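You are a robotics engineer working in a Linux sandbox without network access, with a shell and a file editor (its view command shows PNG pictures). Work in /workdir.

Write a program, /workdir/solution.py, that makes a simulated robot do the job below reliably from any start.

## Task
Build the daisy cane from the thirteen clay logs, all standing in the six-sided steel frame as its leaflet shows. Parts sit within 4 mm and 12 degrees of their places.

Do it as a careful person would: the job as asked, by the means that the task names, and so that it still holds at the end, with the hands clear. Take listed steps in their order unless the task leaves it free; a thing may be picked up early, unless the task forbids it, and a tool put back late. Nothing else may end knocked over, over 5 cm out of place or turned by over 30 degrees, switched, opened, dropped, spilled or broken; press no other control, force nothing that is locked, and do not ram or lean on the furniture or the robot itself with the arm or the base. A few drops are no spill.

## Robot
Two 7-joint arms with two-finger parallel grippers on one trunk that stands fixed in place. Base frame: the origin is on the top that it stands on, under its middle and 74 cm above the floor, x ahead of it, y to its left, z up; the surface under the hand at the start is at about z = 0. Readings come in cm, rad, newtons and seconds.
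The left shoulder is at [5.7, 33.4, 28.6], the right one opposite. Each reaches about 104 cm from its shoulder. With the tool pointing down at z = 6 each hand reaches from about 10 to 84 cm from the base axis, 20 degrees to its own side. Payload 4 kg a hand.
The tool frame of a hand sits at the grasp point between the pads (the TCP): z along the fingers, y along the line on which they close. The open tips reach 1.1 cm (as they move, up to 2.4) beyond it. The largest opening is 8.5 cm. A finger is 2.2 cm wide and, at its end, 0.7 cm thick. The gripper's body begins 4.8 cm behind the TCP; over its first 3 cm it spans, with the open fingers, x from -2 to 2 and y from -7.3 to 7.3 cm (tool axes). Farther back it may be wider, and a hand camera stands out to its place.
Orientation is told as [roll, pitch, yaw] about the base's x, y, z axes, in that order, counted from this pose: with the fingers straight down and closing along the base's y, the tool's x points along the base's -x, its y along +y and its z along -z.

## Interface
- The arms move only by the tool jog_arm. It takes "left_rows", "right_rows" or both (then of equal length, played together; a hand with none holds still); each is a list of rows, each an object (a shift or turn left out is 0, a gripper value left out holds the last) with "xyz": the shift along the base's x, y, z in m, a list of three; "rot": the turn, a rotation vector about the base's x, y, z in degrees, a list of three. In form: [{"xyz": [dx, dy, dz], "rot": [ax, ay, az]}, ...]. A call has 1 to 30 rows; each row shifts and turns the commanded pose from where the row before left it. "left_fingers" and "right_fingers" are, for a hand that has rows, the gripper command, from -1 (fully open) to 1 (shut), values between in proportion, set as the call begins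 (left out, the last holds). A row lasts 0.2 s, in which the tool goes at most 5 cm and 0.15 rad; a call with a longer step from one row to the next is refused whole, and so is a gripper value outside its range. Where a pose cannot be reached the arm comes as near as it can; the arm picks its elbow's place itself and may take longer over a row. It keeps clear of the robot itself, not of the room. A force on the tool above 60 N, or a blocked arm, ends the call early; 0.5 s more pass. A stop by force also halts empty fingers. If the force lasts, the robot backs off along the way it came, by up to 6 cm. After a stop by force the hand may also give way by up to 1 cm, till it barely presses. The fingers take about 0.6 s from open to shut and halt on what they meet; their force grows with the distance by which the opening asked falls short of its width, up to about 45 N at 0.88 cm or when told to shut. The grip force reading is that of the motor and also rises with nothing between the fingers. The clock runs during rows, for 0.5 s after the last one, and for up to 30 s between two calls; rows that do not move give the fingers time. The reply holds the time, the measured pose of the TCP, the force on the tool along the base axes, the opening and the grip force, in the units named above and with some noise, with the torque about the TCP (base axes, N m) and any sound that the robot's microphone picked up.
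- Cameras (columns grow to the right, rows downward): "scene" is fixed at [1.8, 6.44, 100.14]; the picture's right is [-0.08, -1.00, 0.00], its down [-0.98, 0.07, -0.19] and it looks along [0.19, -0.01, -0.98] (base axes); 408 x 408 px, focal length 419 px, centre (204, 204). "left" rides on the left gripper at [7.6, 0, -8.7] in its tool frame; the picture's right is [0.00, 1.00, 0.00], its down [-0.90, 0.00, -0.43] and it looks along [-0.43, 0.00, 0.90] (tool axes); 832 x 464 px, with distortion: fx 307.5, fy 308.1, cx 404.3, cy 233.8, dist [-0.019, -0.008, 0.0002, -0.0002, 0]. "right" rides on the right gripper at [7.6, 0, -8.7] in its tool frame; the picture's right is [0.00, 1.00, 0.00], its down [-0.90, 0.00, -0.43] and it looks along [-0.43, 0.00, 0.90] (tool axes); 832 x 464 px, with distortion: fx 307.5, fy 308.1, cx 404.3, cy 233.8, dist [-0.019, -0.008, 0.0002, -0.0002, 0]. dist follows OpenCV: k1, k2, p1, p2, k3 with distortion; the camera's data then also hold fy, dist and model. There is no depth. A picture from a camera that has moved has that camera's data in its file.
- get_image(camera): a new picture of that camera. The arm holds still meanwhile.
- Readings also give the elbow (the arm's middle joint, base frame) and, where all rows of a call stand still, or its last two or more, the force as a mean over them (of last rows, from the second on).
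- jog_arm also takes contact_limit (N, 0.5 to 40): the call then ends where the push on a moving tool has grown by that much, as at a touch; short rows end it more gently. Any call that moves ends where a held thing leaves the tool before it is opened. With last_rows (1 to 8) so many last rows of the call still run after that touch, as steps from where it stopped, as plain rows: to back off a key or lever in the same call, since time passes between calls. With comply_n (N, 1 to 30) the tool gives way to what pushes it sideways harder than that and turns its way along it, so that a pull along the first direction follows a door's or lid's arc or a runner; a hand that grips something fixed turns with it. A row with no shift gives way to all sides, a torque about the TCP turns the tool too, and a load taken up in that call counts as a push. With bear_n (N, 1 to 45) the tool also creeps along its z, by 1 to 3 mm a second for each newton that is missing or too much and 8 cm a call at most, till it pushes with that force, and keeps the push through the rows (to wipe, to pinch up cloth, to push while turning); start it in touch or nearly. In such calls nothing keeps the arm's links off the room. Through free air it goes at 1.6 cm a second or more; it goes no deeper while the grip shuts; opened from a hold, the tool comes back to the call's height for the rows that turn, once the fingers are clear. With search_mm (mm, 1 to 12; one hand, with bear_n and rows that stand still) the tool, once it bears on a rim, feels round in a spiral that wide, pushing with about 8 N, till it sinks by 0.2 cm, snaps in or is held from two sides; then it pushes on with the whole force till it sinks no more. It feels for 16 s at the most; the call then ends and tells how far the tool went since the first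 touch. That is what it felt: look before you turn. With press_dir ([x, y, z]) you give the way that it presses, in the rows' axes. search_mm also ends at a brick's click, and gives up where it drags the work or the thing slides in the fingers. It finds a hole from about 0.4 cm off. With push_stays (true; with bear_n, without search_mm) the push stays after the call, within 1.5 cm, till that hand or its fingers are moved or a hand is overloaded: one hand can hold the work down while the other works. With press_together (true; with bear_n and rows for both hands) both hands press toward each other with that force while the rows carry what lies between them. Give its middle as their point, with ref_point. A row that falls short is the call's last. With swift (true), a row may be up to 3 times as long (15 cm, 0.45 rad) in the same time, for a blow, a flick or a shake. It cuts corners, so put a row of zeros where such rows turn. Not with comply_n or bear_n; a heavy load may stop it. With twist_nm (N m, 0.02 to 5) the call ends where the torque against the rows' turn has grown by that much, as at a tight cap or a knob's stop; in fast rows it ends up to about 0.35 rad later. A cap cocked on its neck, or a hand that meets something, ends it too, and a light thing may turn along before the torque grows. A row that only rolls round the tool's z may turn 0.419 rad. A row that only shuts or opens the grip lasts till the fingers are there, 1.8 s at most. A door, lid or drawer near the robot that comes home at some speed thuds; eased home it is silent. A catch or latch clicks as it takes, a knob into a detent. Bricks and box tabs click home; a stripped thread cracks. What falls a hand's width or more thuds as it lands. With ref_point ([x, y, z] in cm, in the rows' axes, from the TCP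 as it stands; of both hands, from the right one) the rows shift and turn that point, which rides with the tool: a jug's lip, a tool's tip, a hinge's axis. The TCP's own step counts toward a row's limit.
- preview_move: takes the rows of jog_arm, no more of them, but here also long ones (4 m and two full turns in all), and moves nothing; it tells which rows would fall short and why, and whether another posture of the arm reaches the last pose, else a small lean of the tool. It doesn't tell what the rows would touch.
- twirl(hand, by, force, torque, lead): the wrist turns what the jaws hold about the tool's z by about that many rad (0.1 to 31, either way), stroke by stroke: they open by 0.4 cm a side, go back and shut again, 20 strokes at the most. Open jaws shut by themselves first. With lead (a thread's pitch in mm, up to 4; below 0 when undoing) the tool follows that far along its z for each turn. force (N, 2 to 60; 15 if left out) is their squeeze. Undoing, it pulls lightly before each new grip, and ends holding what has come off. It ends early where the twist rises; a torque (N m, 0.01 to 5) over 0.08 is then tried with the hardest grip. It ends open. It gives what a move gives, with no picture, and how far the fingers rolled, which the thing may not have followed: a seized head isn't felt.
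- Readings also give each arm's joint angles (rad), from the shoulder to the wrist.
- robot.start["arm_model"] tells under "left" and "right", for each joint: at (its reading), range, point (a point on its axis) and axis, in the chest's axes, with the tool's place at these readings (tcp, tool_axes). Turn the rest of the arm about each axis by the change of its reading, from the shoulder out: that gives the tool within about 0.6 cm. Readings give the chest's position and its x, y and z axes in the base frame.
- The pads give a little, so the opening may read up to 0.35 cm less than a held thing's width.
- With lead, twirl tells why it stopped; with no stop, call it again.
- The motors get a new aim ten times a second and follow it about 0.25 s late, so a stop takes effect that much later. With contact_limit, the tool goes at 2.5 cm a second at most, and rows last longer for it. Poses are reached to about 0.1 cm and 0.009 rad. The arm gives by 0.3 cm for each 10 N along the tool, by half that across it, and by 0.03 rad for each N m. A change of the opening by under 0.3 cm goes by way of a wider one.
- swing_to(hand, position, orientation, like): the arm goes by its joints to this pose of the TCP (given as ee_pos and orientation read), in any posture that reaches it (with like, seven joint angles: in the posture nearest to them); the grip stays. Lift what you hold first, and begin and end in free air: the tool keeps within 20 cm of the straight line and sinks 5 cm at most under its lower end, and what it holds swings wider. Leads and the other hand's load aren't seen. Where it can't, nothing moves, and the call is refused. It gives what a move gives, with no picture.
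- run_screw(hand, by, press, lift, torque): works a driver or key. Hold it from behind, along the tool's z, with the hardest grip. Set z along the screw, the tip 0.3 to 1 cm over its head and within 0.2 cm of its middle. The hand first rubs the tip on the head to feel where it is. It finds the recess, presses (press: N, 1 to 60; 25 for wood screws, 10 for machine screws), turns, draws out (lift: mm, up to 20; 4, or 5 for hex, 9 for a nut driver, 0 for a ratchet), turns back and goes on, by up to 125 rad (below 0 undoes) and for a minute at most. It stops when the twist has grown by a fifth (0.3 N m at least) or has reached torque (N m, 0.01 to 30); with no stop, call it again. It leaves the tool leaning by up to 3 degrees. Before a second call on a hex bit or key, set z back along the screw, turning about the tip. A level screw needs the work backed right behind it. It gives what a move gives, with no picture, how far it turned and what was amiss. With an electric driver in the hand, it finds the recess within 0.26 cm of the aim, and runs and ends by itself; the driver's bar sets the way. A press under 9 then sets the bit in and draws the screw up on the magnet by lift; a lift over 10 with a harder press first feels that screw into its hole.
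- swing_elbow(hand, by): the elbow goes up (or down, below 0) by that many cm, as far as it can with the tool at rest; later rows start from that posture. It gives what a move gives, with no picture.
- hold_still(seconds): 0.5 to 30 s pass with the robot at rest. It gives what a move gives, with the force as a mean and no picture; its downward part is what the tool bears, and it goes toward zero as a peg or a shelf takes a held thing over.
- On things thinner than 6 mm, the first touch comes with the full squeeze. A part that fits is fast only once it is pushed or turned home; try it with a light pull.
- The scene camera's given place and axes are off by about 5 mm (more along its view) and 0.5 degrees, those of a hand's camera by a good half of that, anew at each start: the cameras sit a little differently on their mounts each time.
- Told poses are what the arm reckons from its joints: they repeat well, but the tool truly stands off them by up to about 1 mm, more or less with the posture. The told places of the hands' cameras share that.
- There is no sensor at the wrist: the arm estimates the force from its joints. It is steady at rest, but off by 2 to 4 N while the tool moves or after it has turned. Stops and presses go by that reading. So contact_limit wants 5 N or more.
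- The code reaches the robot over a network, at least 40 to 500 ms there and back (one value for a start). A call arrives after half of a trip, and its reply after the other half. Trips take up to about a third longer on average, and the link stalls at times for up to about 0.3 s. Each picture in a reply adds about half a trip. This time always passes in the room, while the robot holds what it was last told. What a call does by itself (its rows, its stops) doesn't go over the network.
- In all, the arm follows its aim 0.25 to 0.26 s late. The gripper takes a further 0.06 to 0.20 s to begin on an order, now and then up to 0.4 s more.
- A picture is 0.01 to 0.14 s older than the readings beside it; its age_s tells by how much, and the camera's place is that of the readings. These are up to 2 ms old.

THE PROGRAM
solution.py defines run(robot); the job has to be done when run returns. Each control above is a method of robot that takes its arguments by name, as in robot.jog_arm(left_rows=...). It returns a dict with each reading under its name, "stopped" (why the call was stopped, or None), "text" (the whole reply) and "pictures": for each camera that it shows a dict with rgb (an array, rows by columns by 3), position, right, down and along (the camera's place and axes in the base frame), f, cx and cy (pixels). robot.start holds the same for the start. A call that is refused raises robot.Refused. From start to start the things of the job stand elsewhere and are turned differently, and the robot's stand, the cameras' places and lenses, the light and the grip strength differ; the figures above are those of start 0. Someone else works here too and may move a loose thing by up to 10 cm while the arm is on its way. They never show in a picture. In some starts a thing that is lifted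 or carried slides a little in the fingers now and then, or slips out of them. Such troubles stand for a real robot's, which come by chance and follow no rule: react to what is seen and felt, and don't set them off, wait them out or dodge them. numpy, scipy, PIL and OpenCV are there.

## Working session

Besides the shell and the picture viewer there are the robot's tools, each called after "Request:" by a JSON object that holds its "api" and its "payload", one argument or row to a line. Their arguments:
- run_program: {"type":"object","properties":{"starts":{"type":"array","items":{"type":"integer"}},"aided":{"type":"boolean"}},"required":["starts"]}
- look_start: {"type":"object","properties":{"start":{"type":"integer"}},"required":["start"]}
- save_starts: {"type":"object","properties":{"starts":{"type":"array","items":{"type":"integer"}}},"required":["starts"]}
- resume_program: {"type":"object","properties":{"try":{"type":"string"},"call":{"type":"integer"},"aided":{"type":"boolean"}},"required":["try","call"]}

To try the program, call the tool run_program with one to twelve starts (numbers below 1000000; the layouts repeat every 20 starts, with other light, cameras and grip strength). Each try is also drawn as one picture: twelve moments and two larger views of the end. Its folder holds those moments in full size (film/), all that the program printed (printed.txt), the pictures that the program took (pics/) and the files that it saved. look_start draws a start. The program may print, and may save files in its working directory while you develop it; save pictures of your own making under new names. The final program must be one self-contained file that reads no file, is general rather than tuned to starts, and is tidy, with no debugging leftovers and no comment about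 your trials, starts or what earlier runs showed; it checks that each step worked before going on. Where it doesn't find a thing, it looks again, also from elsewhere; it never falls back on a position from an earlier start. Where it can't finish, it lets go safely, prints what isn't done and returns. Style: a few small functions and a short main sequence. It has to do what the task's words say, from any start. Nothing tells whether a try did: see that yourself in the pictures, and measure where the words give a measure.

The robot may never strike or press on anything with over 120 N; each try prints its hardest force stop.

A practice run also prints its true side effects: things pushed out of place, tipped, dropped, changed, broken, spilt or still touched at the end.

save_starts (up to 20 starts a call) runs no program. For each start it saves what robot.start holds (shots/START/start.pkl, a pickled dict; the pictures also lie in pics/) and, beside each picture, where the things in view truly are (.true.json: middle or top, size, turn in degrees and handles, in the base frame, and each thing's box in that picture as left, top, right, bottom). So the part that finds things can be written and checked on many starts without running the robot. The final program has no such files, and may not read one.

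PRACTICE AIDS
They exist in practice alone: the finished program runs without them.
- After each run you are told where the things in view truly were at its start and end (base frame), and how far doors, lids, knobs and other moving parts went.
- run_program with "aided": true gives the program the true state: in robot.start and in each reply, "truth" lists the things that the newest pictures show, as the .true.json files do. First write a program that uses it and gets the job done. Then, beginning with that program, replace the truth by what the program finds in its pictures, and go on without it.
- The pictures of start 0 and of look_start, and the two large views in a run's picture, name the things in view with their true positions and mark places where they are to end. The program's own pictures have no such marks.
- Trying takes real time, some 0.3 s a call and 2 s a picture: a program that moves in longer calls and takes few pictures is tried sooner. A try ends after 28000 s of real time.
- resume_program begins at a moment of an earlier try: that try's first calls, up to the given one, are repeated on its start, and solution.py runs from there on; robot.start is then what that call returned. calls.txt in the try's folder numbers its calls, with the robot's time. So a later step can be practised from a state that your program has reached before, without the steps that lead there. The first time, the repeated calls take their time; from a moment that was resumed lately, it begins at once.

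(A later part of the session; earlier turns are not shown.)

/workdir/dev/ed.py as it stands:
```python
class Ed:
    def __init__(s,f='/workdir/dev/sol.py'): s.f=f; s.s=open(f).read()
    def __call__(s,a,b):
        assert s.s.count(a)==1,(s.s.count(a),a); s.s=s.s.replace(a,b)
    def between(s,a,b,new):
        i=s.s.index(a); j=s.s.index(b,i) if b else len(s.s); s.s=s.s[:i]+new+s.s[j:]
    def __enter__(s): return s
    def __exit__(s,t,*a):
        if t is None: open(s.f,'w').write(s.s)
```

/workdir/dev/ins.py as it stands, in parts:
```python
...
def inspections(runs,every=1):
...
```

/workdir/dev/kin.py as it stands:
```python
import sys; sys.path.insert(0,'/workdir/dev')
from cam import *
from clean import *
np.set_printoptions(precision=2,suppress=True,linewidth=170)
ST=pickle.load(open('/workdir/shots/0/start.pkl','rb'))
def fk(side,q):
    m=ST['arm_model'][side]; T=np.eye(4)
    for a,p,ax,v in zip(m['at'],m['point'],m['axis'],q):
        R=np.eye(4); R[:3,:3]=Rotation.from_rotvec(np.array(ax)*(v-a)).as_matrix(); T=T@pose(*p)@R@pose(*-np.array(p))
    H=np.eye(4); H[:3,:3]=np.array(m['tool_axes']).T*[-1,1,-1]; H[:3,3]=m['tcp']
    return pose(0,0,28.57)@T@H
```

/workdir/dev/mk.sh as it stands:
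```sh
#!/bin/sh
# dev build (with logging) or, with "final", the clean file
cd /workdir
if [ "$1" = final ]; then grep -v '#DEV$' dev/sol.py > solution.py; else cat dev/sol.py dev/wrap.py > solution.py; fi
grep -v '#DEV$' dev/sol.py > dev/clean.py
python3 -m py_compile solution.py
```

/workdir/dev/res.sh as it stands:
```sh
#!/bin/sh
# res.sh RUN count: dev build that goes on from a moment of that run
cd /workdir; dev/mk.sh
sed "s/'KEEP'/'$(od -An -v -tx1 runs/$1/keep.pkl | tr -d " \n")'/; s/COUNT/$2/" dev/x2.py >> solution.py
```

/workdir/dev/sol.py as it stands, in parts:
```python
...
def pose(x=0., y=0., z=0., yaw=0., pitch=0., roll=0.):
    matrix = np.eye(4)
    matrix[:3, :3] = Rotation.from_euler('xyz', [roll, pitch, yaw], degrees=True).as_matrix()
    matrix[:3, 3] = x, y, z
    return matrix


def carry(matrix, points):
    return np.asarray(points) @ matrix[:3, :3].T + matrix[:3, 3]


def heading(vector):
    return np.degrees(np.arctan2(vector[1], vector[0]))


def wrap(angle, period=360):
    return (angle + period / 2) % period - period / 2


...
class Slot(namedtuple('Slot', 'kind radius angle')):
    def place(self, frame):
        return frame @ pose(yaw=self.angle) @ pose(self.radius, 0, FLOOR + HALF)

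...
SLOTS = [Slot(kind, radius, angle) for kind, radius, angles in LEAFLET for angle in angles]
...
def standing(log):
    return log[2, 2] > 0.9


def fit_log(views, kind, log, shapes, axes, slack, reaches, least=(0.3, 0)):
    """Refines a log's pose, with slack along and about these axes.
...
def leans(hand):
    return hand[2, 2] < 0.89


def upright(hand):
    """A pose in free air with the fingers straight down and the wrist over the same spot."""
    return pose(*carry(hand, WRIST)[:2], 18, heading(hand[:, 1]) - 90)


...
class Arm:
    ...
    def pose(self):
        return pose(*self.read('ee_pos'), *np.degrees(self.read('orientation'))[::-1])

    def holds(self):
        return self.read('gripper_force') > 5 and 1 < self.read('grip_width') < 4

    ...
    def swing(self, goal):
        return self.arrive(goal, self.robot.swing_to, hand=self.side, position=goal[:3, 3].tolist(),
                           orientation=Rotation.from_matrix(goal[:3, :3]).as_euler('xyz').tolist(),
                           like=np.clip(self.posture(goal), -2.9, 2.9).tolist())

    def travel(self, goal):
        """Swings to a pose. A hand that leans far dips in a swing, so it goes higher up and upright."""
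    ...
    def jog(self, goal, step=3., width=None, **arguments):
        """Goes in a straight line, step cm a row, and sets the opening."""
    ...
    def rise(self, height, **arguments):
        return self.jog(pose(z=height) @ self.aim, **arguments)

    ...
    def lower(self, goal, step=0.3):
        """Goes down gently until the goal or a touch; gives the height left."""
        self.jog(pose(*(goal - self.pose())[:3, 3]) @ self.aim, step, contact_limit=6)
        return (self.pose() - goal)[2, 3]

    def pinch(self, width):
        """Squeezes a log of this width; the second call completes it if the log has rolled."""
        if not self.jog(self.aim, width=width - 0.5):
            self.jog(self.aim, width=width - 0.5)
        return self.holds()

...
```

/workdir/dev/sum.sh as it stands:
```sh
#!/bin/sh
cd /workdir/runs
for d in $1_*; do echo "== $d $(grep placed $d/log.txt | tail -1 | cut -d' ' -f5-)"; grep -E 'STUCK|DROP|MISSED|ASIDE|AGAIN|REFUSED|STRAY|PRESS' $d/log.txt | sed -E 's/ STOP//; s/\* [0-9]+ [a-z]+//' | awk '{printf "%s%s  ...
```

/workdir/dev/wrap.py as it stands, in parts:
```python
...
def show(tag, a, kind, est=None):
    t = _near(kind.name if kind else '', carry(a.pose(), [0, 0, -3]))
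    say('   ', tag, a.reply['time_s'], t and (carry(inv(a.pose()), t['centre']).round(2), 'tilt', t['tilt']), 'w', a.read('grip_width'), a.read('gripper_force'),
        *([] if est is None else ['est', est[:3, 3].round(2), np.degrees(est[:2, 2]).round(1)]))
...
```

View /workdir/dev/a.png

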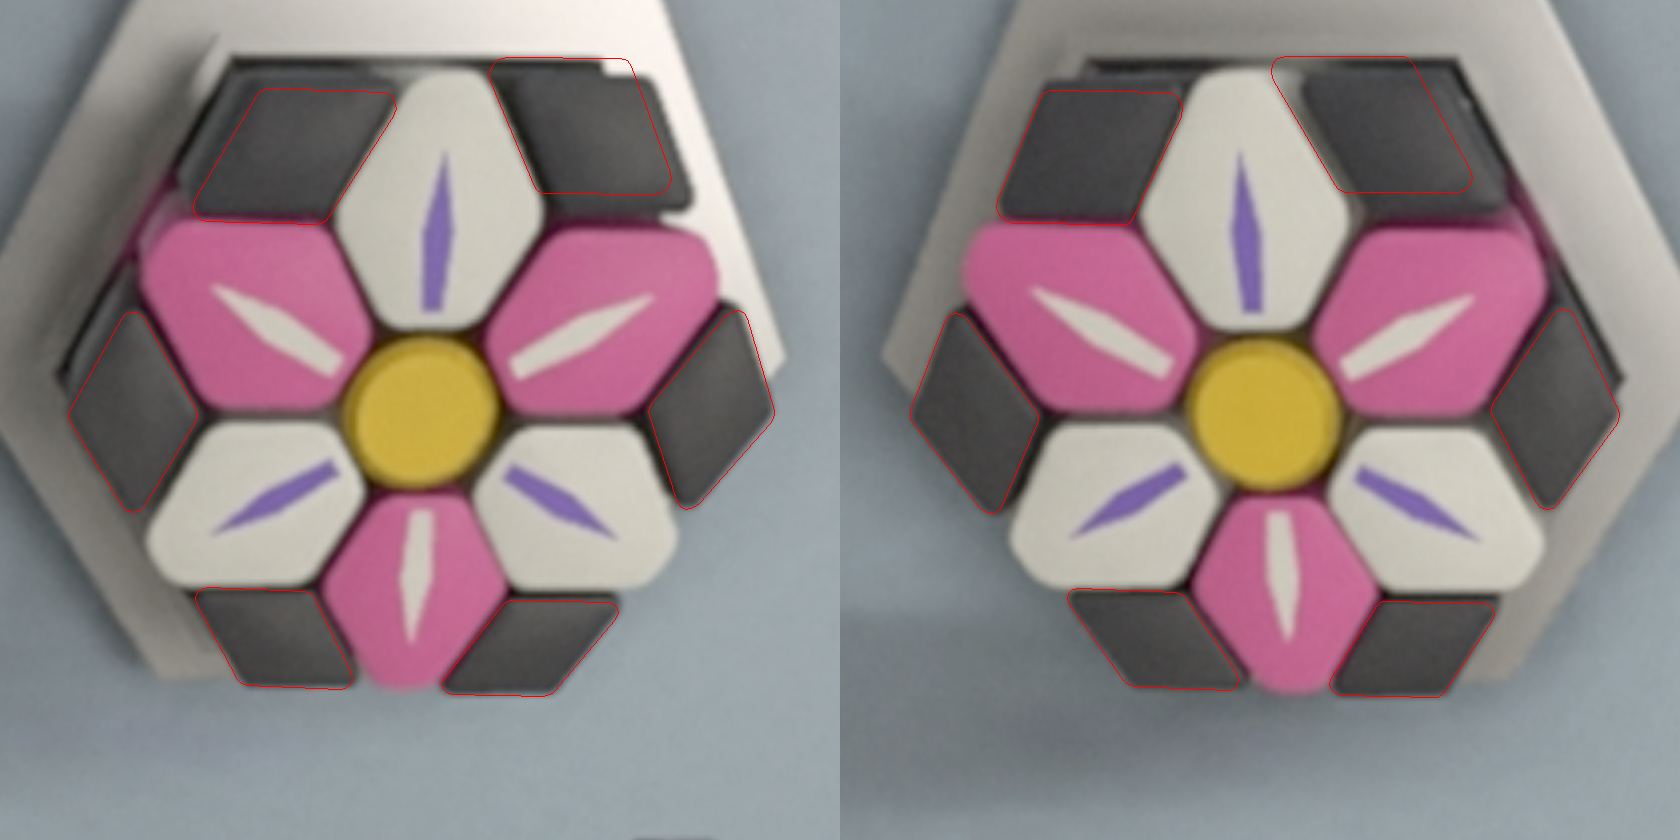

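```bash
cd /workdir; nproc; export PYTHONPATH=dev:$PYTHONPATH OMP_NUM_THREADS=1; cat > dev/t.py <<'E'
from ins import *
from multiprocessing import Pool
V=(('now',0,[.15,.15,.04,6]),('in.1',-.1,[.15,.15,.04,6]),('in.1t',-.1,[.1,.1,.04,6]),('in.15',-.15,[.12,.12,.04,6]),('t',0,[.1,.1,.04,6]))
def one(r):
    out=[]
    for d,n,views,frame,T,_ in inspections([r],2):
        for s in SLOTS[:6]:
            if s in T:
                row=[]
                for name,dx,slack in V:
                    P=s.place(frame)@pose(dx); log=fit_log(views,s.kind,P,[(s.kind.top,1)],P,slack,(20,5,3),(0,-2))
                    row.append([*carry(inv(T[s]),log[:3,3])[:2],wrap(heading((inv(T[s])@log)[:,0]),180)])
                out.append(row)
    return out
R=np.array(sum(Pool(4).map(one,[f'022_start{i}' for i in range(52,60)]+['019_start35','019_start40','021_start44','021_start51']),[]))
for i,v in enumerate(V): print(v,len(R),np.percentile(norm(R[:,i,:2],axis=1),[50,95,99,100]).round(2),np.percentile(abs(R[:,i,2]),[50,95,99,100]).round(1))
E
time python3 dev/t.py
```

```text
2
('now', 0, [0.15, 0.15, 0.04, 6]) 753 [0.06 0.15 0.21 0.37] [0.9 3.2 4.5 7.7]
('in.1', -0.1, [0.15, 0.15, 0.04, 6]) 753 [0.06 0.15 0.2  0.32] [0.9 3.1 4.9 9.2]
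('in.1t', -0.1, [0.1, 0.1, 0.04, 6]) 753 [0.06 0.14 0.19 0.28] [0.8 3.1 4.7 8.5]
('in.15', -0.15, [0.12, 0.12, 0.04, 6]) 753 [0.06 0.15 0.21 0.27] [0.9 3.3 4.6 7.1]
('t', 0, [0.1, 0.1, 0.04, 6]) 753 [0.06 0.14 0.2  0.28] [0.9 3.1 4.4 6.8]
real	1m39.927s
user	3m10.433s
sys	0m1.120s
```

```bash
cd /workdir; export PYTHONPATH=dev:$PYTHONPATH; cp dev/sol.py dev/sol_022.py; python3 - <<'E'
from ed import Ed
with Ed() as e:
    e("[.15, .15, .04, 6] if","[.1, .1, .04, 6] if")
    e("(20, 5, 3), (.3, .35))","(20, 5, 3), (.25, .3))")
    e("""        if leans(self.aim) and not self.swing(upright(self.aim)):
            self.jog(upright(self.aim))
        if leans(goal):
            self.swing(upright(goal))
""","""        for end in filter(leans, (self.aim, goal)):
            self.swing(upright(end))
""")
    e("""        arm.travel(pose(z=8) @ grip.hand)
        arm.lower(""","""        self.misses.append(grip.hand)
        arm.travel(pose(z=8) @ grip.hand)
        arm.lower(""")
    e("""            if arm.lower(pose(*(now - log)[:3, 3]) @ grip.hand, 0.5) < 0.4 and arm.pinch(grip.width if standing(log) else kind.thickness):
                show('grip', arm, kind)  #DEV
                arm.rise(7.5, step=2)
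                show('lift', arm, kind)  #DEV
                if arm.holds():
                    return grip
""","""            down = arm.lower(pose(*(now - log)[:3, 3]) @ grip.hand, 0.5) < 0.4
            if down and arm.pinch(grip.width if standing(log) else kind.thickness):
                show('grip', arm, kind)  #DEV
                arm.rise(7.5, step=2)
                show('lift', arm, kind)  #DEV
                if arm.holds():
                    return grip
""")
E
cat dev/x2.py; dev/res.sh 022_start52 11; sed -n 770,778p runs/022_start52/calls.txt | cut -c1-120
```

```text
def _resume(robot):
    b = Bench(robot); K = _pickle.loads(bytes.fromhex('KEEP'))
    for a in b.arms: a.frame, a.mount = K[a.side]; keep(a.side, K[a.side])
    b.arm = min(b.arms, key=lambda a: a.aim[2, 3])
    if b.arm.read('grip_width') < 8: b.arm.let_go()
    b.inspect()
    try:
        for i in range(COUNT):
            if slot := b.next_slot(): b.fill(slot); b.inspect()
    except Unfinished as e: print(e)
_run = _resume
770 1979.2 s jog_arm
771 1979.6 s get_image
772 1981.4 s swing_to
773 1982.8 s jog_arm
774 1983.2 s get_image
775 1988.7 s swing_to
776 1990.0 s jog_arm
777 1990.5 s get_image
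778 1999.2 s swing_to
```

Request:
{"api": "resume_program", "payload": {
  "try": "022_start52",
  "call": 774,
  "aided": true
}}

```text
start 52: the program ran to its end; ended at 2282 s after 136 calls; force stops 0; side effects: none; picture: runs/023_start52/film.png
truly, at the start (base frame, cm): black filler log middle [12.3, 5.0, 1.8], turned 173.0 degrees; black filler log middle [40.4, 12.2, 1.8], turned 1.0 degrees; black filler log middle [16.4, 8.2, 1.8], turned 6.0 degrees; black filler log middle [30.7, -10.7, 1.8], turned 67.0 degrees; black filler log middle [35.0, 14.7, 1.8], turned 34.0 degrees; white petal log middle [16.6, 15.2, 1.8], turned 154.0 degrees; pink petal log middle [37.8, 1.3, 1.8], turned -58.0 degrees; white petal log middle [28.4, 23.4, 1.8], turned 81.0 degrees; pink petal log middle [16.7, -26.3, 1.8], turned 99.0 degrees; white petal log middle [18.9, -12.6, 1.8], turned -161.0 degrees; pink petal log middle [43.4, -19.8, 1.8], turned 165.0 degrees; round yellow log middle [32.8, -32.3, 1.8], turned 170.0 degrees; cane leaflet middle [57.3, 4.5, 13.3], turned -89.0 degrees; steel cane frame middle [28.0, 0.0, 1.1], turned -90.0 degrees; slotted rail middle [30.5, 30.5, 1.0], turned 0.0 degrees; slotted rail middle [30.5, 35.4, 1.0], turned 0.0 degrees
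truly, at the end (base frame, cm): black filler log middle [28.0, -3.5, 2.7], turned 93.0 degrees; black filler log middle [25.0, -1.7, 2.7], turned 29.0 degrees; black filler log middle [28.0, 3.6, 2.7], turned 90.0 degrees; black filler log middle [31.1, -1.7, 2.7], turned -30.0 degrees; black filler log middle [31.0, 1.7, 2.7], turned -151.0 degrees; black filler log middle [25.0, 1.7, 2.7], turned 152.0 degrees; white petal log middle [29.2, -2.2, 2.7], turned -59.0 degrees; pink petal log middle [30.4, 0.0, 2.7], turned 0.0 degrees; white petal log middle [25.6, -0.1, 2.7], turned 178.0 degrees; pink petal log middle [26.8, 2.2, 2.7], turned 121.0 degrees; white petal log middle [29.2, 2.2, 2.7], turned 56.0 degrees; pink petal log middle [26.8, -2.1, 2.7], turned -121.0 degrees; round yellow log middle [28.0, -0.1, 2.7], turned 178.0 degrees; steel cane frame middle [28.0, 0.0, 1.1], turned -90.0 degrees; cane leaflet middle [57.3, 4.5, 13.3], turned -89.0 degrees; slotted rail middle [30.5, 30.5, 1.0], turned 0.0 degrees
{'ASIDE': 2, 'REFUSED': 1}
```

```bash
cd /workdir; dev/mk.sh; ls runs/023_start52 runs/023_start52/film; cat runs/023_start52/printed.txt; grep -rl "truly" runs/023_start52 | head; cat dev/slots.py
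```

```text
runs/023_start52:
calls.jsonl
calls.txt
film
film.png
fits.jsonl
keep.pkl
log.txt
pics
printed.txt
solution.py

runs/023_start52/film:
00_0s.png
01_81s.png
02_135s.png
03_229s.png
04_366s.png
05_515s.png
06_796s.png
07_1048s.png
08_1301s.png
09_1619s.png
10_1890s.png
11_2282s.png
{'ASIDE': 2, 'REFUSED': 1}
import sys; sys.path.insert(0,'/workdir/dev')
from kin import *
R={}
for d in sorted(sum([glob.glob(f'/workdir/runs/{r}*') for r in sys.argv[1:]],[])):
    K=pickle.load(open(d+'/keep.pkl','rb')); F=pose(*K['right'][0][:2,3].round()); st={}
    for c in calls(d):
        if c['call']=='get_image' and c['tag']==['inspect']:
            T={}
            for s in SLOTS:
                P=s.place(F); L=[t for t in c['truth'] if s.kind.name in t['name'] and 'log' in t['name'] and norm(t['centre']-P[:3,3])<1.2]
                if L: T[s]=[*carry(inv(P),L[0]['centre'])[:2],wrap(L[0]['yaw']-s.angle,s.kind.period)]
            st[len(T)]=T
    for n in (6,9,13):
        for s,e in st.get(n,{}).items(): R.setdefault((SLOTS.index(s),n),[]).append(e)
for i,s in enumerate(SLOTS):
    print(s.kind.name,s.angle,*[f"| {n}: {np.mean(R[i,n],0)} max {norm(np.array(R[i,n])[:,:2],axis=1).max():.2f}" for n in (6,9,13) if (i,n) in R])
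```

Request:
{"api": "run_program", "payload": {
  "starts": [60,61,62,63,64,65,66,67,68,69]
}}

```text
start 60: the program ran to its end; ended at 1077 s after 459 calls; force stops 0; side effects: none; picture: runs/024_start60/film.png
truly, at the start (base frame, cm): black filler log middle [14.8, 12.5, 1.8], turned 71.0 degrees; black filler log middle [29.0, 27.5, 1.8], turned -113.0 degrees; black filler log middle [13.0, -12.2, 1.8], turned 126.0 degrees; black filler log middle [21.7, 18.8, 1.8], turned -118.0 degrees; black filler log middle [18.9, -17.1, 1.8], turned 53.0 degrees; black filler log middle [39.0, 27.0, 1.8], turned 153.0 degrees; white petal log middle [28.1, 18.4, 1.8], turned -139.0 degrees; pink petal log middle [35.1, -16.2, 1.8], turned 85.0 degrees; white petal log middle [40.6, 15.8, 1.8], turned 133.0 degrees; pink petal log middle [35.1, -21.2, 1.8], turned 22.0 degrees; white petal log middle [23.9, -6.6, 1.8], turned 105.0 degrees; pink petal log middle [33.2, -4.9, 1.8], turned -24.0 degrees; round yellow log middle [18.7, -2.1, 1.8], turned -14.0 degrees; cane leaflet middle [61.7, 6.6, 13.3], turned -92.0 degrees; sign post middle [42.0, 51.3, 11.2], turned -90.0 degrees; steel cane frame middle [33.0, 5.0, 1.1], turned -90.0 degrees
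truly, at the end (base frame, cm): black filler log middle [36.1, 3.2, 2.7], turned 150.0 degrees; black filler log middle [29.9, 3.2, 2.7], turned -153.0 degrees; black filler log middle [32.9, 8.5, 2.7], turned -91.0 degrees; black filler log middle [36.0, 6.8, 2.7], turned 32.0 degrees; black filler log middle [30.0, 6.8, 2.7], turned 151.0 degrees; black filler log middle [33.0, 1.5, 2.7], turned 90.0 degrees; white petal log middle [34.2, 2.9, 2.7], turned -60.0 degrees; pink petal log middle [31.8, 7.1, 2.7], turned 120.0 degrees; white petal log middle [34.1, 7.2, 2.7], turned 58.0 degrees; pink petal log middle [31.9, 2.9, 2.7], turned -121.0 degrees; white petal log middle [30.6, 5.0, 2.7], turned -178.0 degrees; pink petal log middle [35.3, 5.0, 2.7], turned 0.0 degrees; round yellow log middle [32.9, 5.0, 2.7], turned -13.0 degrees
The cane is built.
{}

start 61: the program ran to its end; ended at 1286 s after 506 calls; force stops 0; side effects: none; picture: runs/024_start61/film.png
truly, at the start (base frame, cm): black filler log middle [24.1, 18.4, 1.8], turned 76.0 degrees; black filler log middle [23.8, 22.8, 1.8], turned -120.0 degrees; black filler log middle [41.8, 3.4, 1.8], turned -22.0 degrees; black filler log middle [26.2, -14.6, 1.8], turned 89.0 degrees; black filler log middle [25.3, -11.0, 1.8], turned 70.0 degrees; black filler log middle [14.2, 7.6, 1.8], turned -143.0 degrees; white petal log middle [19.5, 6.4, 1.8], turned -13.0 degrees; pink petal log middle [25.5, -26.4, 1.8], turned 67.0 degrees; white petal log middle [37.4, 19.2, 1.8], turned -32.0 degrees; pink petal log middle [11.2, -3.0, 1.8], turned -113.0 degrees; white petal log middle [29.8, -5.1, 1.8], turned 174.0 degrees; pink petal log middle [37.5, 9.0, 1.8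], turned 14.0 degrees; round yellow log middle [42.7, -3.3, 1.8], turned 7.0 degrees; cane leaflet middle [56.8, 8.6, 13.3], turned -90.0 degrees; slotted rail middle [30.5, 35.5, 1.0], turned 0.0 degrees; sign post middle [37.0, 51.3, 11.2], turned -90.0 degrees
truly, at the end (base frame, cm): black filler log middle [31.0, 6.7, 2.7], turned -151.0 degrees; black filler log middle [25.0, 6.7, 2.7], turned 152.0 degrees; black filler log middle [31.0, 3.3, 2.7], turned 152.0 degrees; black filler log middle [28.0, 8.6, 2.7], turned 90.0 degrees; black filler log middle [25.0, 3.2, 2.7], turned 30.0 degrees; black filler log middle [28.0, 1.5, 2.7], turned 89.0 degrees; white petal log middle [29.3, 7.1, 2.7], turned 60.0 degrees; pink petal log middle [26.8, 2.9, 2.7], turned -117.0 degrees; white petal log middle [25.6, 4.9, 2.7], turned -179.0 degrees; pink petal log middle [30.4, 5.0, 2.7], turned -1.0 degrees; white petal log middle [29.2, 2.9, 2.7], turned -60.0 degrees; pink petal log middle [26.8, 7.1, 2.7], turned 121.0 degrees; round yellow log middle [28.1, 4.9, 2.7], turned 17.0 degrees
The cane is built.
{'AGAIN': 2}

start 62: the program ran to its end; ended at 1252 s after 499 calls; force stops 0; side effects: none; picture: runs/024_start62/film.png
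truly, at the start (base frame, cm): black filler log middle [37.6, 19.3, 1.8], turned 31.0 degrees; black filler log middle [11.5, 16.9, 1.8], turned 115.0 degrees; black filler log middle [40.5, 27.4, 1.8], turned -13.0 degrees; black filler log middle [40.0, -8.3, 1.8], turned -160.0 degrees; black filler log middle [43.5, 18.3, 1.8], turned 167.0 degrees; black filler log middle [46.2, 13.7, 1.8], turned -141.0 degrees; white petal log middle [24.1, 27.8, 1.8], turned 133.0 degrees; pink petal log middle [36.1, 30.8, 1.8], turned 109.0 degrees; white petal log middle [30.5, -9.0, 1.8], turned 152.0 degrees; pink petal log middle [36.0, -3.5, 1.8], turned -107.0 degrees; white petal log middle [47.8, -9.5, 1.8], turned -25.0 degrees; pink petal log middle [17.5, 8.9, 1.8], turned -72.0 degrees; round yellow log middle [41.2, 1.0, 1.8], turned -169.0 degrees; sign post middle [42.0, 56.3, 11.2], turned -90.0 degrees; cane leaflet middle [62.4, 10.0, 13.3], turned -90.0 degrees; slotted rail middle [35.5, 40.5, 1.0], turned 0.0 degrees
truly, at the end (base frame, cm): black filler log middle [36.1, 11.7, 2.7], turned -150.0 degrees; black filler log middle [33.0, 13.5, 2.7], turned -89.0 degrees; black filler log middle [29.9, 8.2, 2.7], turned -149.0 degrees; black filler log middle [29.9, 11.8, 2.7], turned 150.0 degrees; black filler log middle [36.0, 8.2, 2.7], turned -30.0 degrees; black filler log middle [33.1, 6.5, 2.7], turned 91.0 degrees; white petal log middle [34.3, 7.9, 2.7], turned -60.0 degrees; pink petal log middle [35.4, 9.9, 2.7], turned 1.0 degrees; white petal log middle [34.2, 12.1, 2.7], turned 61.0 degrees; pink petal log middle [31.8, 12.0, 2.7], turned 121.0 degrees; white petal log middle [30.6, 10.1, 2.7], turned -179.0 degrees; pink petal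 log middle [31.8, 7.9, 2.7], turned -120.0 degrees; round yellow log middle [33.0, 10.0, 2.7], turned -168.0 degrees
The cane is built.
{'AGAIN': 3}

start 63: the program ran to its end; ended at 1170 s after 499 calls; force stops 0; side effects: none; picture: runs/024_start63/film.png
truly, at the start (base frame, cm): black filler log middle [14.3, -6.1, 1.8], turned -77.0 degrees; black filler log middle [28.2, 23.6, 1.8], turned -101.0 degrees; black filler log middle [23.5, -23.6, 1.8], turned -84.0 degrees; black filler log middle [45.4, -10.5, 1.8], turned -148.0 degrees; black filler log middle [22.0, 2.1, 1.8], turned -35.0 degrees; black filler log middle [24.1, 8.7, 1.8], turned 149.0 degrees; white petal log middle [44.3, 20.4, 1.8], turned -125.0 degrees; pink petal log middle [36.6, 22.4, 1.8], turned 104.0 degrees; white petal log middle [33.9, -10.0, 1.8], turned -153.0 degrees; pink petal log middle [32.8, 11.5, 1.8], turned 180.0 degrees; pink petal log middle [21.9, -34.2, 1.8], turned 174.0 degrees; round yellow log middle [41.7, 5.2, 1.8], turned -85.0 degrees; sign post middle [42.0, 46.3, 11.2], turned -90.0 degrees; sign post middle [42.0, 50.7, 11.2], turned -90.0 degrees; cane leaflet middle [62.4, 0.0, 13.3], turned -90.0 degrees; slotted rail middle [35.5, 30.5, 1.0], turned 0.0 degrees
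truly, at the end (base frame, cm): black filler log middle [29.9, -1.7, 2.7], turned -154.0 degrees; black filler log middle [30.0, 1.8, 2.7], turned 151.0 degrees; black filler log middle [32.9, 3.5, 2.7], turned -90.0 degrees; black filler log middle [32.9, -3.5, 2.7], turned -89.0 degrees; black filler log middle [36.1, 1.7, 2.7], turned 30.0 degrees; black filler log middle [36.0, -1.8, 2.7], turned -33.0 degrees; white petal log middle [34.1, -2.1, 2.7], turned -58.0 degrees; pink petal log middle [35.4, 0.0, 2.7], turned 1.0 degrees; white petal log middle [34.2, 2.1, 2.7], turned 61.0 degrees; pink petal log middle [31.8, 2.1, 2.7], turned 121.0 degrees; white petal log middle [30.7, 0.0, 2.7], turned 180.0 degrees; pink petal log middle [31.7, -2.1, 2.7], turned -119.0 degrees; round yellow log middle [33.0, -0.1, 2.7], turned -82.0 degrees
The cane is built.
{'MISSED': 1, 'AGAIN': 1}

start 64: the program ran to its end; ended at 1060 s after 454 calls; force stops 0; side effects: none; picture: runs/024_start64/film.png
truly, at the start (base frame, cm): black filler log middle [41.1, 5.0, 1.8], turned 31.0 degrees; black filler log middle [42.6, -14.5, 1.8], turned 141.0 degrees; black filler log middle [30.0, 10.3, 1.8], turned 13.0 degrees; black filler log middle [38.7, -26.1, 1.8], turned 71.0 degrees; black filler log middle [16.8, -14.0, 1.8], turned -44.0 degrees; black filler log middle [29.3, 18.4, 1.8], turned 178.0 degrees; white petal log middle [46.9, 8.3, 1.8], turned 83.0 degrees; pink petal log middle [31.5, -9.5, 1.8], turned -22.0 degrees; white petal log middle [35.1, 13.9, 1.8], turned 166.0 degrees; pink petal log middle [20.1, -1.7, 1.8], turned -132.0 degrees; white petal log middle [43.1, -20.7, 1.8], turned 55.0 degrees; pink petal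 log middle [35.9, -17.2, 1.8], turned 121.0 degrees; round yellow log middle [30.6, -13.9, 1.8], turned -66.0 degrees; cane leaflet middle [62.2, 1.6, 13.3], turned -91.0 degrees; slotted rail middle [35.5, 30.5, 1.0], turned 0.0 degrees; steel cane frame middle [33.0, 0.0, 1.1], turned -90.0 degrees
truly, at the end (base frame, cm): black filler log middle [36.1, 1.7, 2.7], turned 30.0 degrees; black filler log middle [33.1, -3.5, 2.7], turned -91.0 degrees; black filler log middle [36.1, -1.8, 2.7], turned -30.0 degrees; black filler log middle [33.0, 3.5, 2.7], turned 88.0 degrees; black filler log middle [29.9, 1.7, 2.7], turned 150.0 degrees; black filler log middle [29.9, -1.7, 2.7], turned 31.0 degrees; white petal log middle [30.5, -0.1, 2.7], turned -178.0 degrees; pink petal log middle [31.7, -2.0, 2.7], turned -118.0 degrees; white petal log middle [34.2, 2.0, 2.7], turned 62.0 degrees; pink petal log middle [35.5, 0.0, 2.7], turned 1.0 degrees; white petal log middle [34.2, -2.1, 2.7], turned -60.0 degrees; pink petal log middle [31.8, 2.1, 2.7], turned 119.0 degrees; round yellow log middle [32.8, 0.0, 2.7], turned -63.0 degrees
The cane is built.
{}

start 65: the program ran to its end; ended at 1287 s after 590 calls; force stops 0; side effects: none; picture: runs/024_start65/film.png
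truly, at the start (base frame, cm): black filler log middle [4.3, 24.3, 1.8], turned 113.0 degrees; black filler log middle [15.8, 15.7, 1.8], turned 34.0 degrees; black filler log middle [38.2, 29.9, 1.8], turned -156.0 degrees; black filler log middle [12.9, -6.7, 1.8], turned -60.0 degrees; black filler log middle [39.0, 20.9, 1.8], turned -28.0 degrees; black filler log middle [41.1, 41.1, 1.8], turned 54.0 degrees; white petal log middle [33.9, 29.6, 1.8], turned -174.0 degrees; pink petal log middle [27.3, -15.4, 1.8], turned -41.0 degrees; white petal log middle [29.8, -8.7, 1.8], turned -99.0 degrees; pink petal log middle [10.7, 19.9, 1.8], turned -70.0 degrees; white petal log middle [10.8, 14.0, 1.8], turned -91.0 degrees; pink petal log middle [33.7, -1.7, 1.8], turned 13.0 degrees; round yellow log middle [39.8, -0.4, 1.8], turned 77.0 degrees; sign post middle [37.0, 61.3, 11.2], turned -90.0 degrees; sign post middle [37.0, 65.7, 11.2], turned -90.0 degrees; stepped cheek middle [27.0, 61.3, 6.6], turned -90.0 degrees
truly, at the end (base frame, cm): black filler log middle [24.9, 13.2, 2.7], turned 31.0 degrees; black filler log middle [31.1, 16.7, 2.7], turned 31.0 degrees; black filler log middle [28.0, 11.5, 2.7], turned -90.0 degrees; black filler log middle [24.9, 16.8, 2.7], turned -30.0 degrees; black filler log middle [31.1, 13.2, 2.7], turned 151.0 degrees; black filler log middle [28.0, 18.5, 2.7], turned -90.0 degrees; white petal log middle [29.2, 17.2, 2.7], turned 60.0 degrees; pink petal log middle [26.8, 17.1, 2.7], turned 120.0 degrees; white petal log middle [25.5, 15.1, 2.7], turned -178.0 degrees; pink petal log middle [30.4, 15.0, 2.7], turned 0.0 degrees; white petal log middle [29.3, 12.9, 2.7], turned -61.0 degrees; pink petal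 log middle [26.8, 12.9, 2.7], turned -120.0 degrees; round yellow log middle [28.0, 15.1, 2.7], turned 79.0 degrees
The cane is built.
{'REFUSED': 3, 'ASIDE': 1, 'AGAIN': 4}

start 66: the program ran to its end; ended at 1292 s after 513 calls; force stops 0; side effects: none; picture: runs/024_start66/film.png
truly, at the start (base frame, cm): black filler log middle [19.1, -5.9, 1.8], turned 123.0 degrees; black filler log middle [30.1, -10.0, 1.8], turned 22.0 degrees; black filler log middle [37.4, 27.0, 1.8], turned 27.0 degrees; black filler log middle [40.5, -8.8, 1.8], turned -5.0 degrees; black filler log middle [11.2, -10.7, 1.8], turned -38.0 degrees; black filler log middle [37.0, 8.7, 1.8], turned 116.0 degrees; white petal log middle [31.1, 18.3, 1.8], turned 111.0 degrees; pink petal log middle [37.2, 3.2, 1.8], turned -104.0 degrees; white petal log middle [42.3, 7.3, 1.8], turned -143.0 degrees; pink petal log middle [28.3, -31.3, 1.8], turned -31.0 degrees; white petal log middle [17.5, 12.7, 1.8], turned 83.0 degrees; pink petal log middle [26.9, -25.1, 1.8], turned 37.0 degrees; round yellow log middle [28.5, -14.3, 1.8], turned 166.0 degrees; cane leaflet middle [55.9, -3.9, 13.3], turned -89.0 degrees; steel cane frame middle [28.0, 5.0, 1.1], turned -90.0 degrees; slotted rail middle [30.5, 35.5, 1.0], turned 0.0 degrees
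truly, at the end (base frame, cm): black filler log middle [31.1, 3.2, 2.7], turned -31.0 degrees; black filler log middle [28.0, 1.5, 2.7], turned -88.0 degrees; black filler log middle [27.9, 8.4, 2.7], turned -92.0 degrees; black filler log middle [25.0, 3.2, 2.7], turned 29.0 degrees; black filler log middle [25.0, 6.9, 2.7], turned 150.0 degrees; black filler log middle [31.1, 6.7, 2.7], turned -150.0 degrees; white petal log middle [29.3, 2.9, 2.7], turned -63.0 degrees; pink petal log middle [26.8, 7.1, 2.7], turned 120.0 degrees; white petal log middle [25.6, 5.1, 2.7], turned -178.0 degrees; pink petal log middle [30.4, 5.1, 2.7], turned 0.0 degrees; white petal log middle [29.3, 7.1, 2.7], turned 61.0 degrees; pink petal log middle [26.8, 3.0, 2.7], turned -119.0 degrees; round yellow log middle [28.1, 5.0, 2.7], turned 169.0 degrees
The cane is built.
{'MISSED': 1, 'AGAIN': 3}

start 67: the program ran to its end; ended at 1141 s after 508 calls; force stops 0; side effects: none; picture: runs/024_start67/film.png
truly, at the start (base frame, cm): black filler log middle [48.7, 4.7, 1.8], turned 84.0 degrees; black filler log middle [45.3, -0.9, 1.8], turned 100.0 degrees; black filler log middle [43.4, 12.3, 1.8], turned 26.0 degrees; black filler log middle [49.8, -17.2, 1.8], turned -82.0 degrees; black filler log middle [39.0, 13.5, 1.8], turned -61.0 degrees; white petal log middle [33.0, 11.9, 1.8], turned 179.0 degrees; pink petal log middle [24.0, 6.3, 1.8], turned -138.0 degrees; white petal log middle [37.9, 23.9, 1.8], turned -65.0 degrees; pink petal log middle [41.9, -11.9, 1.8], turned -159.0 degrees; white petal log middle [48.0, -9.4, 1.8], turned 132.0 degrees; pink petal log middle [30.0, -12.3, 1.8], turned 41.0 degrees; round yellow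 log middle [44.3, -17.7, 1.8], turned -115.0 degrees; cane leaflet middle [63.1, -1.3, 13.3], turned -90.0 degrees; steel cane frame middle [33.0, 0.0, 1.1], turned -90.0 degrees; slotted rail middle [35.5, 30.5, 1.0], turned 0.0 degrees; slotted rail middle [35.5, 35.4, 1.0], turned 0.0 degrees
truly, at the end (base frame, cm): black filler log middle [30.0, -1.8, 2.7], turned 30.0 degrees; black filler log middle [29.9, 1.7, 2.7], turned -31.0 degrees; black filler log middle [36.0, 1.7, 2.7], turned -150.0 degrees; black filler log middle [33.0, -3.5, 2.7], turned 92.0 degrees; black filler log middle [33.0, 3.6, 2.7], turned -91.0 degrees; black filler log middle [36.0, -1.8, 2.7], turned -29.0 degrees; white petal log middle [34.3, 2.1, 2.7], turned 62.0 degrees; pink petal log middle [35.4, 0.1, 2.7], turned 0.0 degrees; white petal log middle [30.6, -0.1, 2.7], turned -179.0 degrees; pink petal log middle [31.9, -2.1, 2.7], turned -118.0 degrees; white petal log middle [34.2, -2.0, 2.7], turned -60.0 degrees; pink petal log middle [31.8, 2.0, 2.7], turned 120.0 degrees; round yellow log middle [33.0, 0.0, 2.7], turned -116.0 degrees
The cane is built.
{'AGAIN': 1}

start 68: the program ran to its end; ended at 1253 s after 489 calls; force stops 0; side effects: none; picture: runs/024_start68/film.png
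truly, at the start (base frame, cm): black filler log middle [17.5, -1.4, 1.8], turned -28.0 degrees; black filler log middle [15.7, 22.1, 1.8], turned 140.0 degrees; black filler log middle [41.9, 27.5, 1.8], turned 148.0 degrees; black filler log middle [21.0, 4.7, 1.8], turned -150.0 degrees; black filler log middle [14.9, -15.5, 1.8], turned 34.0 degrees; black filler log middle [46.4, 15.1, 1.8], turned -149.0 degrees; white petal log middle [46.5, 7.6, 1.8], turned 116.0 degrees; pink petal log middle [25.8, -15.2, 1.8], turned 109.0 degrees; white petal log middle [26.0, 20.4, 1.8], turned 89.0 degrees; pink petal log middle [41.9, -3.7, 1.8], turned 135.0 degrees; white petal log middle [32.7, -7.5, 1.8], turned -6.0 degrees; pink petal log middle [31.0, -14.7, 1.8], turned -21.0 degrees; round yellow log middle [11.0, 6.1, 1.8], turned -109.0 degrees; cane leaflet middle [62.4, 5.0, 13.3], turned -90.0 degrees; sign post middle [42.0, 51.3, 11.2], turned -90.0 degrees; slotted rail middle [35.5, 35.5, 1.0], turned 0.0 degrees
truly, at the end (base frame, cm): black filler log middle [36.1, 3.2, 2.7], turned -31.0 degrees; black filler log middle [29.9, 6.8, 2.7], turned -31.0 degrees; black filler log middle [29.9, 3.3, 2.7], turned -150.0 degrees; black filler log middle [36.1, 6.8, 2.7], turned -150.0 degrees; black filler log middle [33.0, 8.6, 2.7], turned 91.0 degrees; black filler log middle [33.0, 1.5, 2.7], turned -90.0 degrees; white petal log middle [34.2, 7.2, 2.7], turned 62.0 degrees; pink petal log middle [31.9, 7.1, 2.7], turned 122.0 degrees; white petal log middle [34.2, 2.8, 2.7], turned -59.0 degrees; pink petal log middle [35.3, 4.9, 2.7], turned 4.0 degrees; white petal log middle [30.5, 4.9, 2.7], turned -179.0 degrees; pink petal log middle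 [31.8, 2.8, 2.7], turned -120.0 degrees; round yellow log middle [33.0, 4.8, 2.7], turned -111.0 degrees
The cane is built.
{'MISSED': 1, 'STUCK': 1}

start 69: the program ran to its end; ended at 1153 s after 497 calls; force stops 0; side effects: none; picture: runs/024_start69/film.png
truly, at the start (base frame, cm): black filler log middle [39.7, 20.6, 1.8], turned -34.0 degrees; black filler log middle [32.0, 9.2, 1.8], turned 173.0 degrees; black filler log middle [28.0, -15.0, 1.8], turned -119.0 degrees; black filler log middle [45.1, 1.3, 1.8], turned 56.0 degrees; black filler log middle [16.4, -5.6, 1.8], turned 109.0 degrees; black filler log middle [18.0, 6.6, 1.8], turned 85.0 degrees; white petal log middle [16.4, 13.1, 1.8], turned 5.0 degrees; pink petal log middle [34.9, -29.2, 1.8], turned -130.0 degrees; white petal log middle [23.6, 2.7, 1.8], turned 173.0 degrees; pink petal log middle [37.5, -18.9, 1.8], turned -113.0 degrees; white petal log middle [44.5, 7.4, 1.8], turned 27.0 degrees; pink petal log middle [47.7, -10.0, 1.8], turned -93.0 degrees; round yellow log middle [38.5, -10.0, 1.8], turned -99.0 degrees; cane leaflet middle [62.4, 0.0, 13.3], turned -90.0 degrees; sign post middle [42.0, 46.3, 11.2], turned -90.0 degrees; slotted rail middle [35.5, 30.5, 1.0], turned 0.0 degrees
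truly, at the end (base frame, cm): black filler log middle [33.0, 3.5, 2.7], turned 91.0 degrees; black filler log middle [36.1, 1.8, 2.7], turned 29.0 degrees; black filler log middle [33.0, -3.6, 2.7], turned -87.0 degrees; black filler log middle [36.0, -1.8, 2.7], turned 150.0 degrees; black filler log middle [29.9, 1.7, 2.7], turned -29.0 degrees; black filler log middle [30.0, -1.8, 2.7], turned 30.0 degrees; white petal log middle [30.6, 0.1, 2.7], turned -177.0 degrees; pink petal log middle [31.8, 2.0, 2.7], turned 122.0 degrees; white petal log middle [34.2, 2.1, 2.7], turned 61.0 degrees; pink petal log middle [35.3, 0.0, 2.7], turned 0.0 degrees; white petal log middle [34.2, -2.1, 2.7], turned -60.0 degrees; pink petal log middle [31.8, -2.0, 2.7], turned -119.0 degrees; round yellow log middle [32.9, 0.0, 2.7], turned -102.0 degrees
The cane is built.
{'AGAIN': 2}
```

```bash
cd /workdir; dev/sum.sh 024; for s in 61 62 63 65 66 67 69; do echo == $s; grep -B1 -A3 AGAIN runs/024_start$s/log.txt | grep -E 'placed|AGAIN' | cut -c1-100; done; for s in 63 66 68; do echo == $s; grep -B5 -A1 -E 'MISSED|STUCK' runs/024_start$s/log.txt | cut -c1-170; done
```

```text
== 024_start60 0.1 0.2 0.3 0.2 0.3 0.2 0.4 0.3 0.2 0.3 0.3 0.4 0.3
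== 024_start61 0.3 0.5 0.1 0.3 0.4 0.1 0.2 0.2 0.2 0.1 0.2 0.3 0.1
AGAIN[311] AGAIN[425] 
== 024_start62 0.1 0.2 0.2 0.1 0.1 0.2 0.2 0.2 0.4 0.1 0.1 0.2 0.2
AGAIN[321] AGAIN[431] AGAIN[448] 
== 024_start63 0.2 0.3 0.2 0.3 0.2 0.2 0.2 0.3 0.2 0.3 0.1 0.2 0.2
MISSED[252] AGAIN[449] 
== 024_start64 0.3 0.1 0.4 0.3 0.1 0.2 0.3 0.1 0.2 0.2 0.2 0.3 0.4
== 024_start65 0.2 0.2 0.1 0.2 0.3 0.2 0.2 0.3 0.2 0.3 0.2 0.2 0.3
REFUSED[167] REFUSED[175] REFUSED[177] ASIDE[187] AGAIN[357] AGAIN[437] AGAIN[519] AGAIN[568] 
== 024_start66 0.3 0.1 0.2 0.2 0.2 0.4 0.3 0.4 0.4 0.3 0.2 0.3 0.2
MISSED[243] AGAIN[341] AGAIN[448] AGAIN[463] 
== 024_start67 0.3 0.4 0.1 0.2 0.3 0.2 0.3 0.2 0.2 0.2 0.2 0.2 0.1
AGAIN[428] 
== 024_start68 0.2 0.1 0.3 0.3 0.1 0.3 0.3 0.2 0.1 0.4 0.2 0.2 0.2
MISSED[245] STUCK[465] 
== 024_start69 0.1 0.2 0.2 0.3 0.2 0.3 0.3 0.3 0.4 0.4 0.2 0.4 0.5
AGAIN[426] AGAIN[441] 
== 61
[311]   placed 0.2 0.4 0.3 0.3 0.4 0.2 0.4 0.5
[311] * 7 white AGAIN
[326]   placed 0.2 0.4 0.1 0.3 0.3 0.3 0.2 0.1
[425]   placed 0.2 0.4 0.2 0.3 0.4 0.2 0.5 0.3 0.4 0.3 0.6
[425] * 10 pink AGAIN
[443]   placed 0.2 0.4 0.1 0.3 0.5 0.1 0.3 0.2 0.2 0.1 0.1
== 62
[321]   placed 0.1 0.2 0.3 0.1 0.5 0.5 0.3 0.5 0.3
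[321] * 7 white AGAIN
[336]   placed 0.2 0.4 0.3 0.1 0.4 0.3 0.3 0.2 0.2
[431]   placed 0.1 0.3 0.2 0.2 0.2 0.3 0.1 0.2 0.3 0.2 0.1 0.7
[431] * 11 pink AGAIN
[448]   placed 0.1 0.3 0.2 0.1 0.2 0.4 0.2 0.3 0.5 0.1 0.3 0.6
[448] * 11 pink AGAIN
[464]   placed 0.1 0.3 0.1 0.0 0.1 0.4 0.2 0.3 0.4 0.1 0.4 0.3
== 63
[449]   placed 0.2 0.2 0.2 0.2 0.3 0.3 0.3 0.3 0.5 0.3 0.4 0.3
[449] * 8 white AGAIN
[464]   placed 0.1 0.3 0.2 0.4 0.3 0.2 0.2 0.4 0.3 0.3 0.3 0.3
== 65
[357]   placed 0.1 0.3 0.2 0.1 0.1 0.3 0.7 0.2
[357] * 6 white AGAIN
[375]   placed 0.1 0.2 0.2 0.2 0.1 0.0 0.4 0.4
[437]   placed 0.1 0.5 0.2 0.1 0.2 0.2 0.4 0.3 0.3 0.6
[437] * 9 pink AGAIN
[452]   placed 0.1 0.2 0.1 0.2 0.2 0.2 0.4 0.2 0.2 0.2
[519]   placed 0.1 0.2 0.3 0.2 0.1 0.3 0.4 0.4 0.5 0.3 0.2 1.1
[519] * 11 pink AGAIN
[534]   placed 0.1 0.1 0.2 0.1 0.1 0.2 0.3 0.4 0.4 0.1 0.1 0.3
[568]   placed 0.1 0.2 0.2 0.1 0.3 0.2 0.5 0.3 0.5 0.4 0.2 0.4 0.4
[568] * 6 white AGAIN
[583]   placed 0.2 0.2 0.1 0.2 0.3 0.2 0.2 0.3 0.2 0.3 0.2 0.2 0.3
== 66
[341]   placed 0.2 0.2 0.3 0.2 0.4 0.3 0.3 0.6 0.2
[341] * 7 white AGAIN
[358]   placed 0.2 0.1 0.3 0.2 0.3 0.6 0.2 0.3 0.3
[448]   placed 0.3 0.1 0.2 0.2 0.2 0.5 0.3 0.3 0.2 0.1 0.5 0.7
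[448] * 10 pink AGAIN
[463]   placed 0.2 0.2 0.0 0.2 0.3 0.4 0.3 0.4 0.2 0.2 0.3 0.8
[463] * 11 pink AGAIN
[481]   placed 0.3 0.2 0.2 0.2 0.3 0.3 0.2 0.4 0.3 0.2 0.2 0.3
== 67
[428]   placed 0.2 0.4 0.1 0.4 0.1 0.1 0.3 0.2 0.2 0.2 0.5
[428] * 10 pink AGAIN
[443]   placed 0.2 0.3 0.2 0.2 0.2 0.1 0.4 0.2 0.4 0.2 0.3
== 69
[426]   placed 0.1 0.2 0.1 0.2 0.2 0.1 0.2 0.2 0.3 0.5 0.2 0.6
[426] * 11 pink AGAIN
[441]   placed 0.1 0.2 0.1 0.2 0.1 0.3 0.2 0.2 0.4 0.5 0.2 0.5
[441] * 9 pink AGAIN
[459]   placed 0.1 0.2 0.1 0.2 0.2 0.3 0.2 0.2 0.4 0.2 0.2 0.4
== 63
[242] * 6 white 
[248]     fit recognise 0.95 0.9 None
[248] PICK white [ 33.8 -10.    1.8] [-152    0    0]
[248]   way left 0 -0.6 [118   0   0] 2.76
[252]     fit pick 0.1 -0.75 None
[252] MISSED False
[261]   placed 0.1 0.2 0.2 0.1 0.1 0.2
== 66
[227] * 6 white 
[233]     fit recognise 0.95 0.92 None
[233] PICK white [17.5 12.6  1.8] [83  0  0]
[233]   way right 0 0.3 [173   0   0] 2.76
[243]     fit pick 0.01 -0.93 None
[243] MISSED False
[252]   placed 0.3 0.1 0.2 0.2 0.3 0.1
== 68
[232] * 6 white 
[238]     fit recognise 0.94 0.8 None
[238] PICK white [32.6 -7.5  1.8] [-7  0  0]
[238]   way left 0 -0.8 [-97   0   0] 2.76
[245]     fit pick 0.06 -0.98 None
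[245] MISSED False
[254]   placed 0.2 0.1 0.2 0.3 0.3 0.1
--
[457]     lift 1204.6 None w 1.8 21.1
[461]     fit insert 0.83 0.72 None
[461]     over 1209.5 None w 1.8 21.1 est [-0.    0.03 -3.22] [-0.5  0. ]
[465] STOP  jog_arm ['lower', 'insert', 'fill'] stopped in row 4 (right hand): the force on the tool changed None [32.93, 4.87, 9.95]
[465] short [0.02 0.02 2.97]
[465] STUCK
[471]     fit insert 0.85 0.73 None
```

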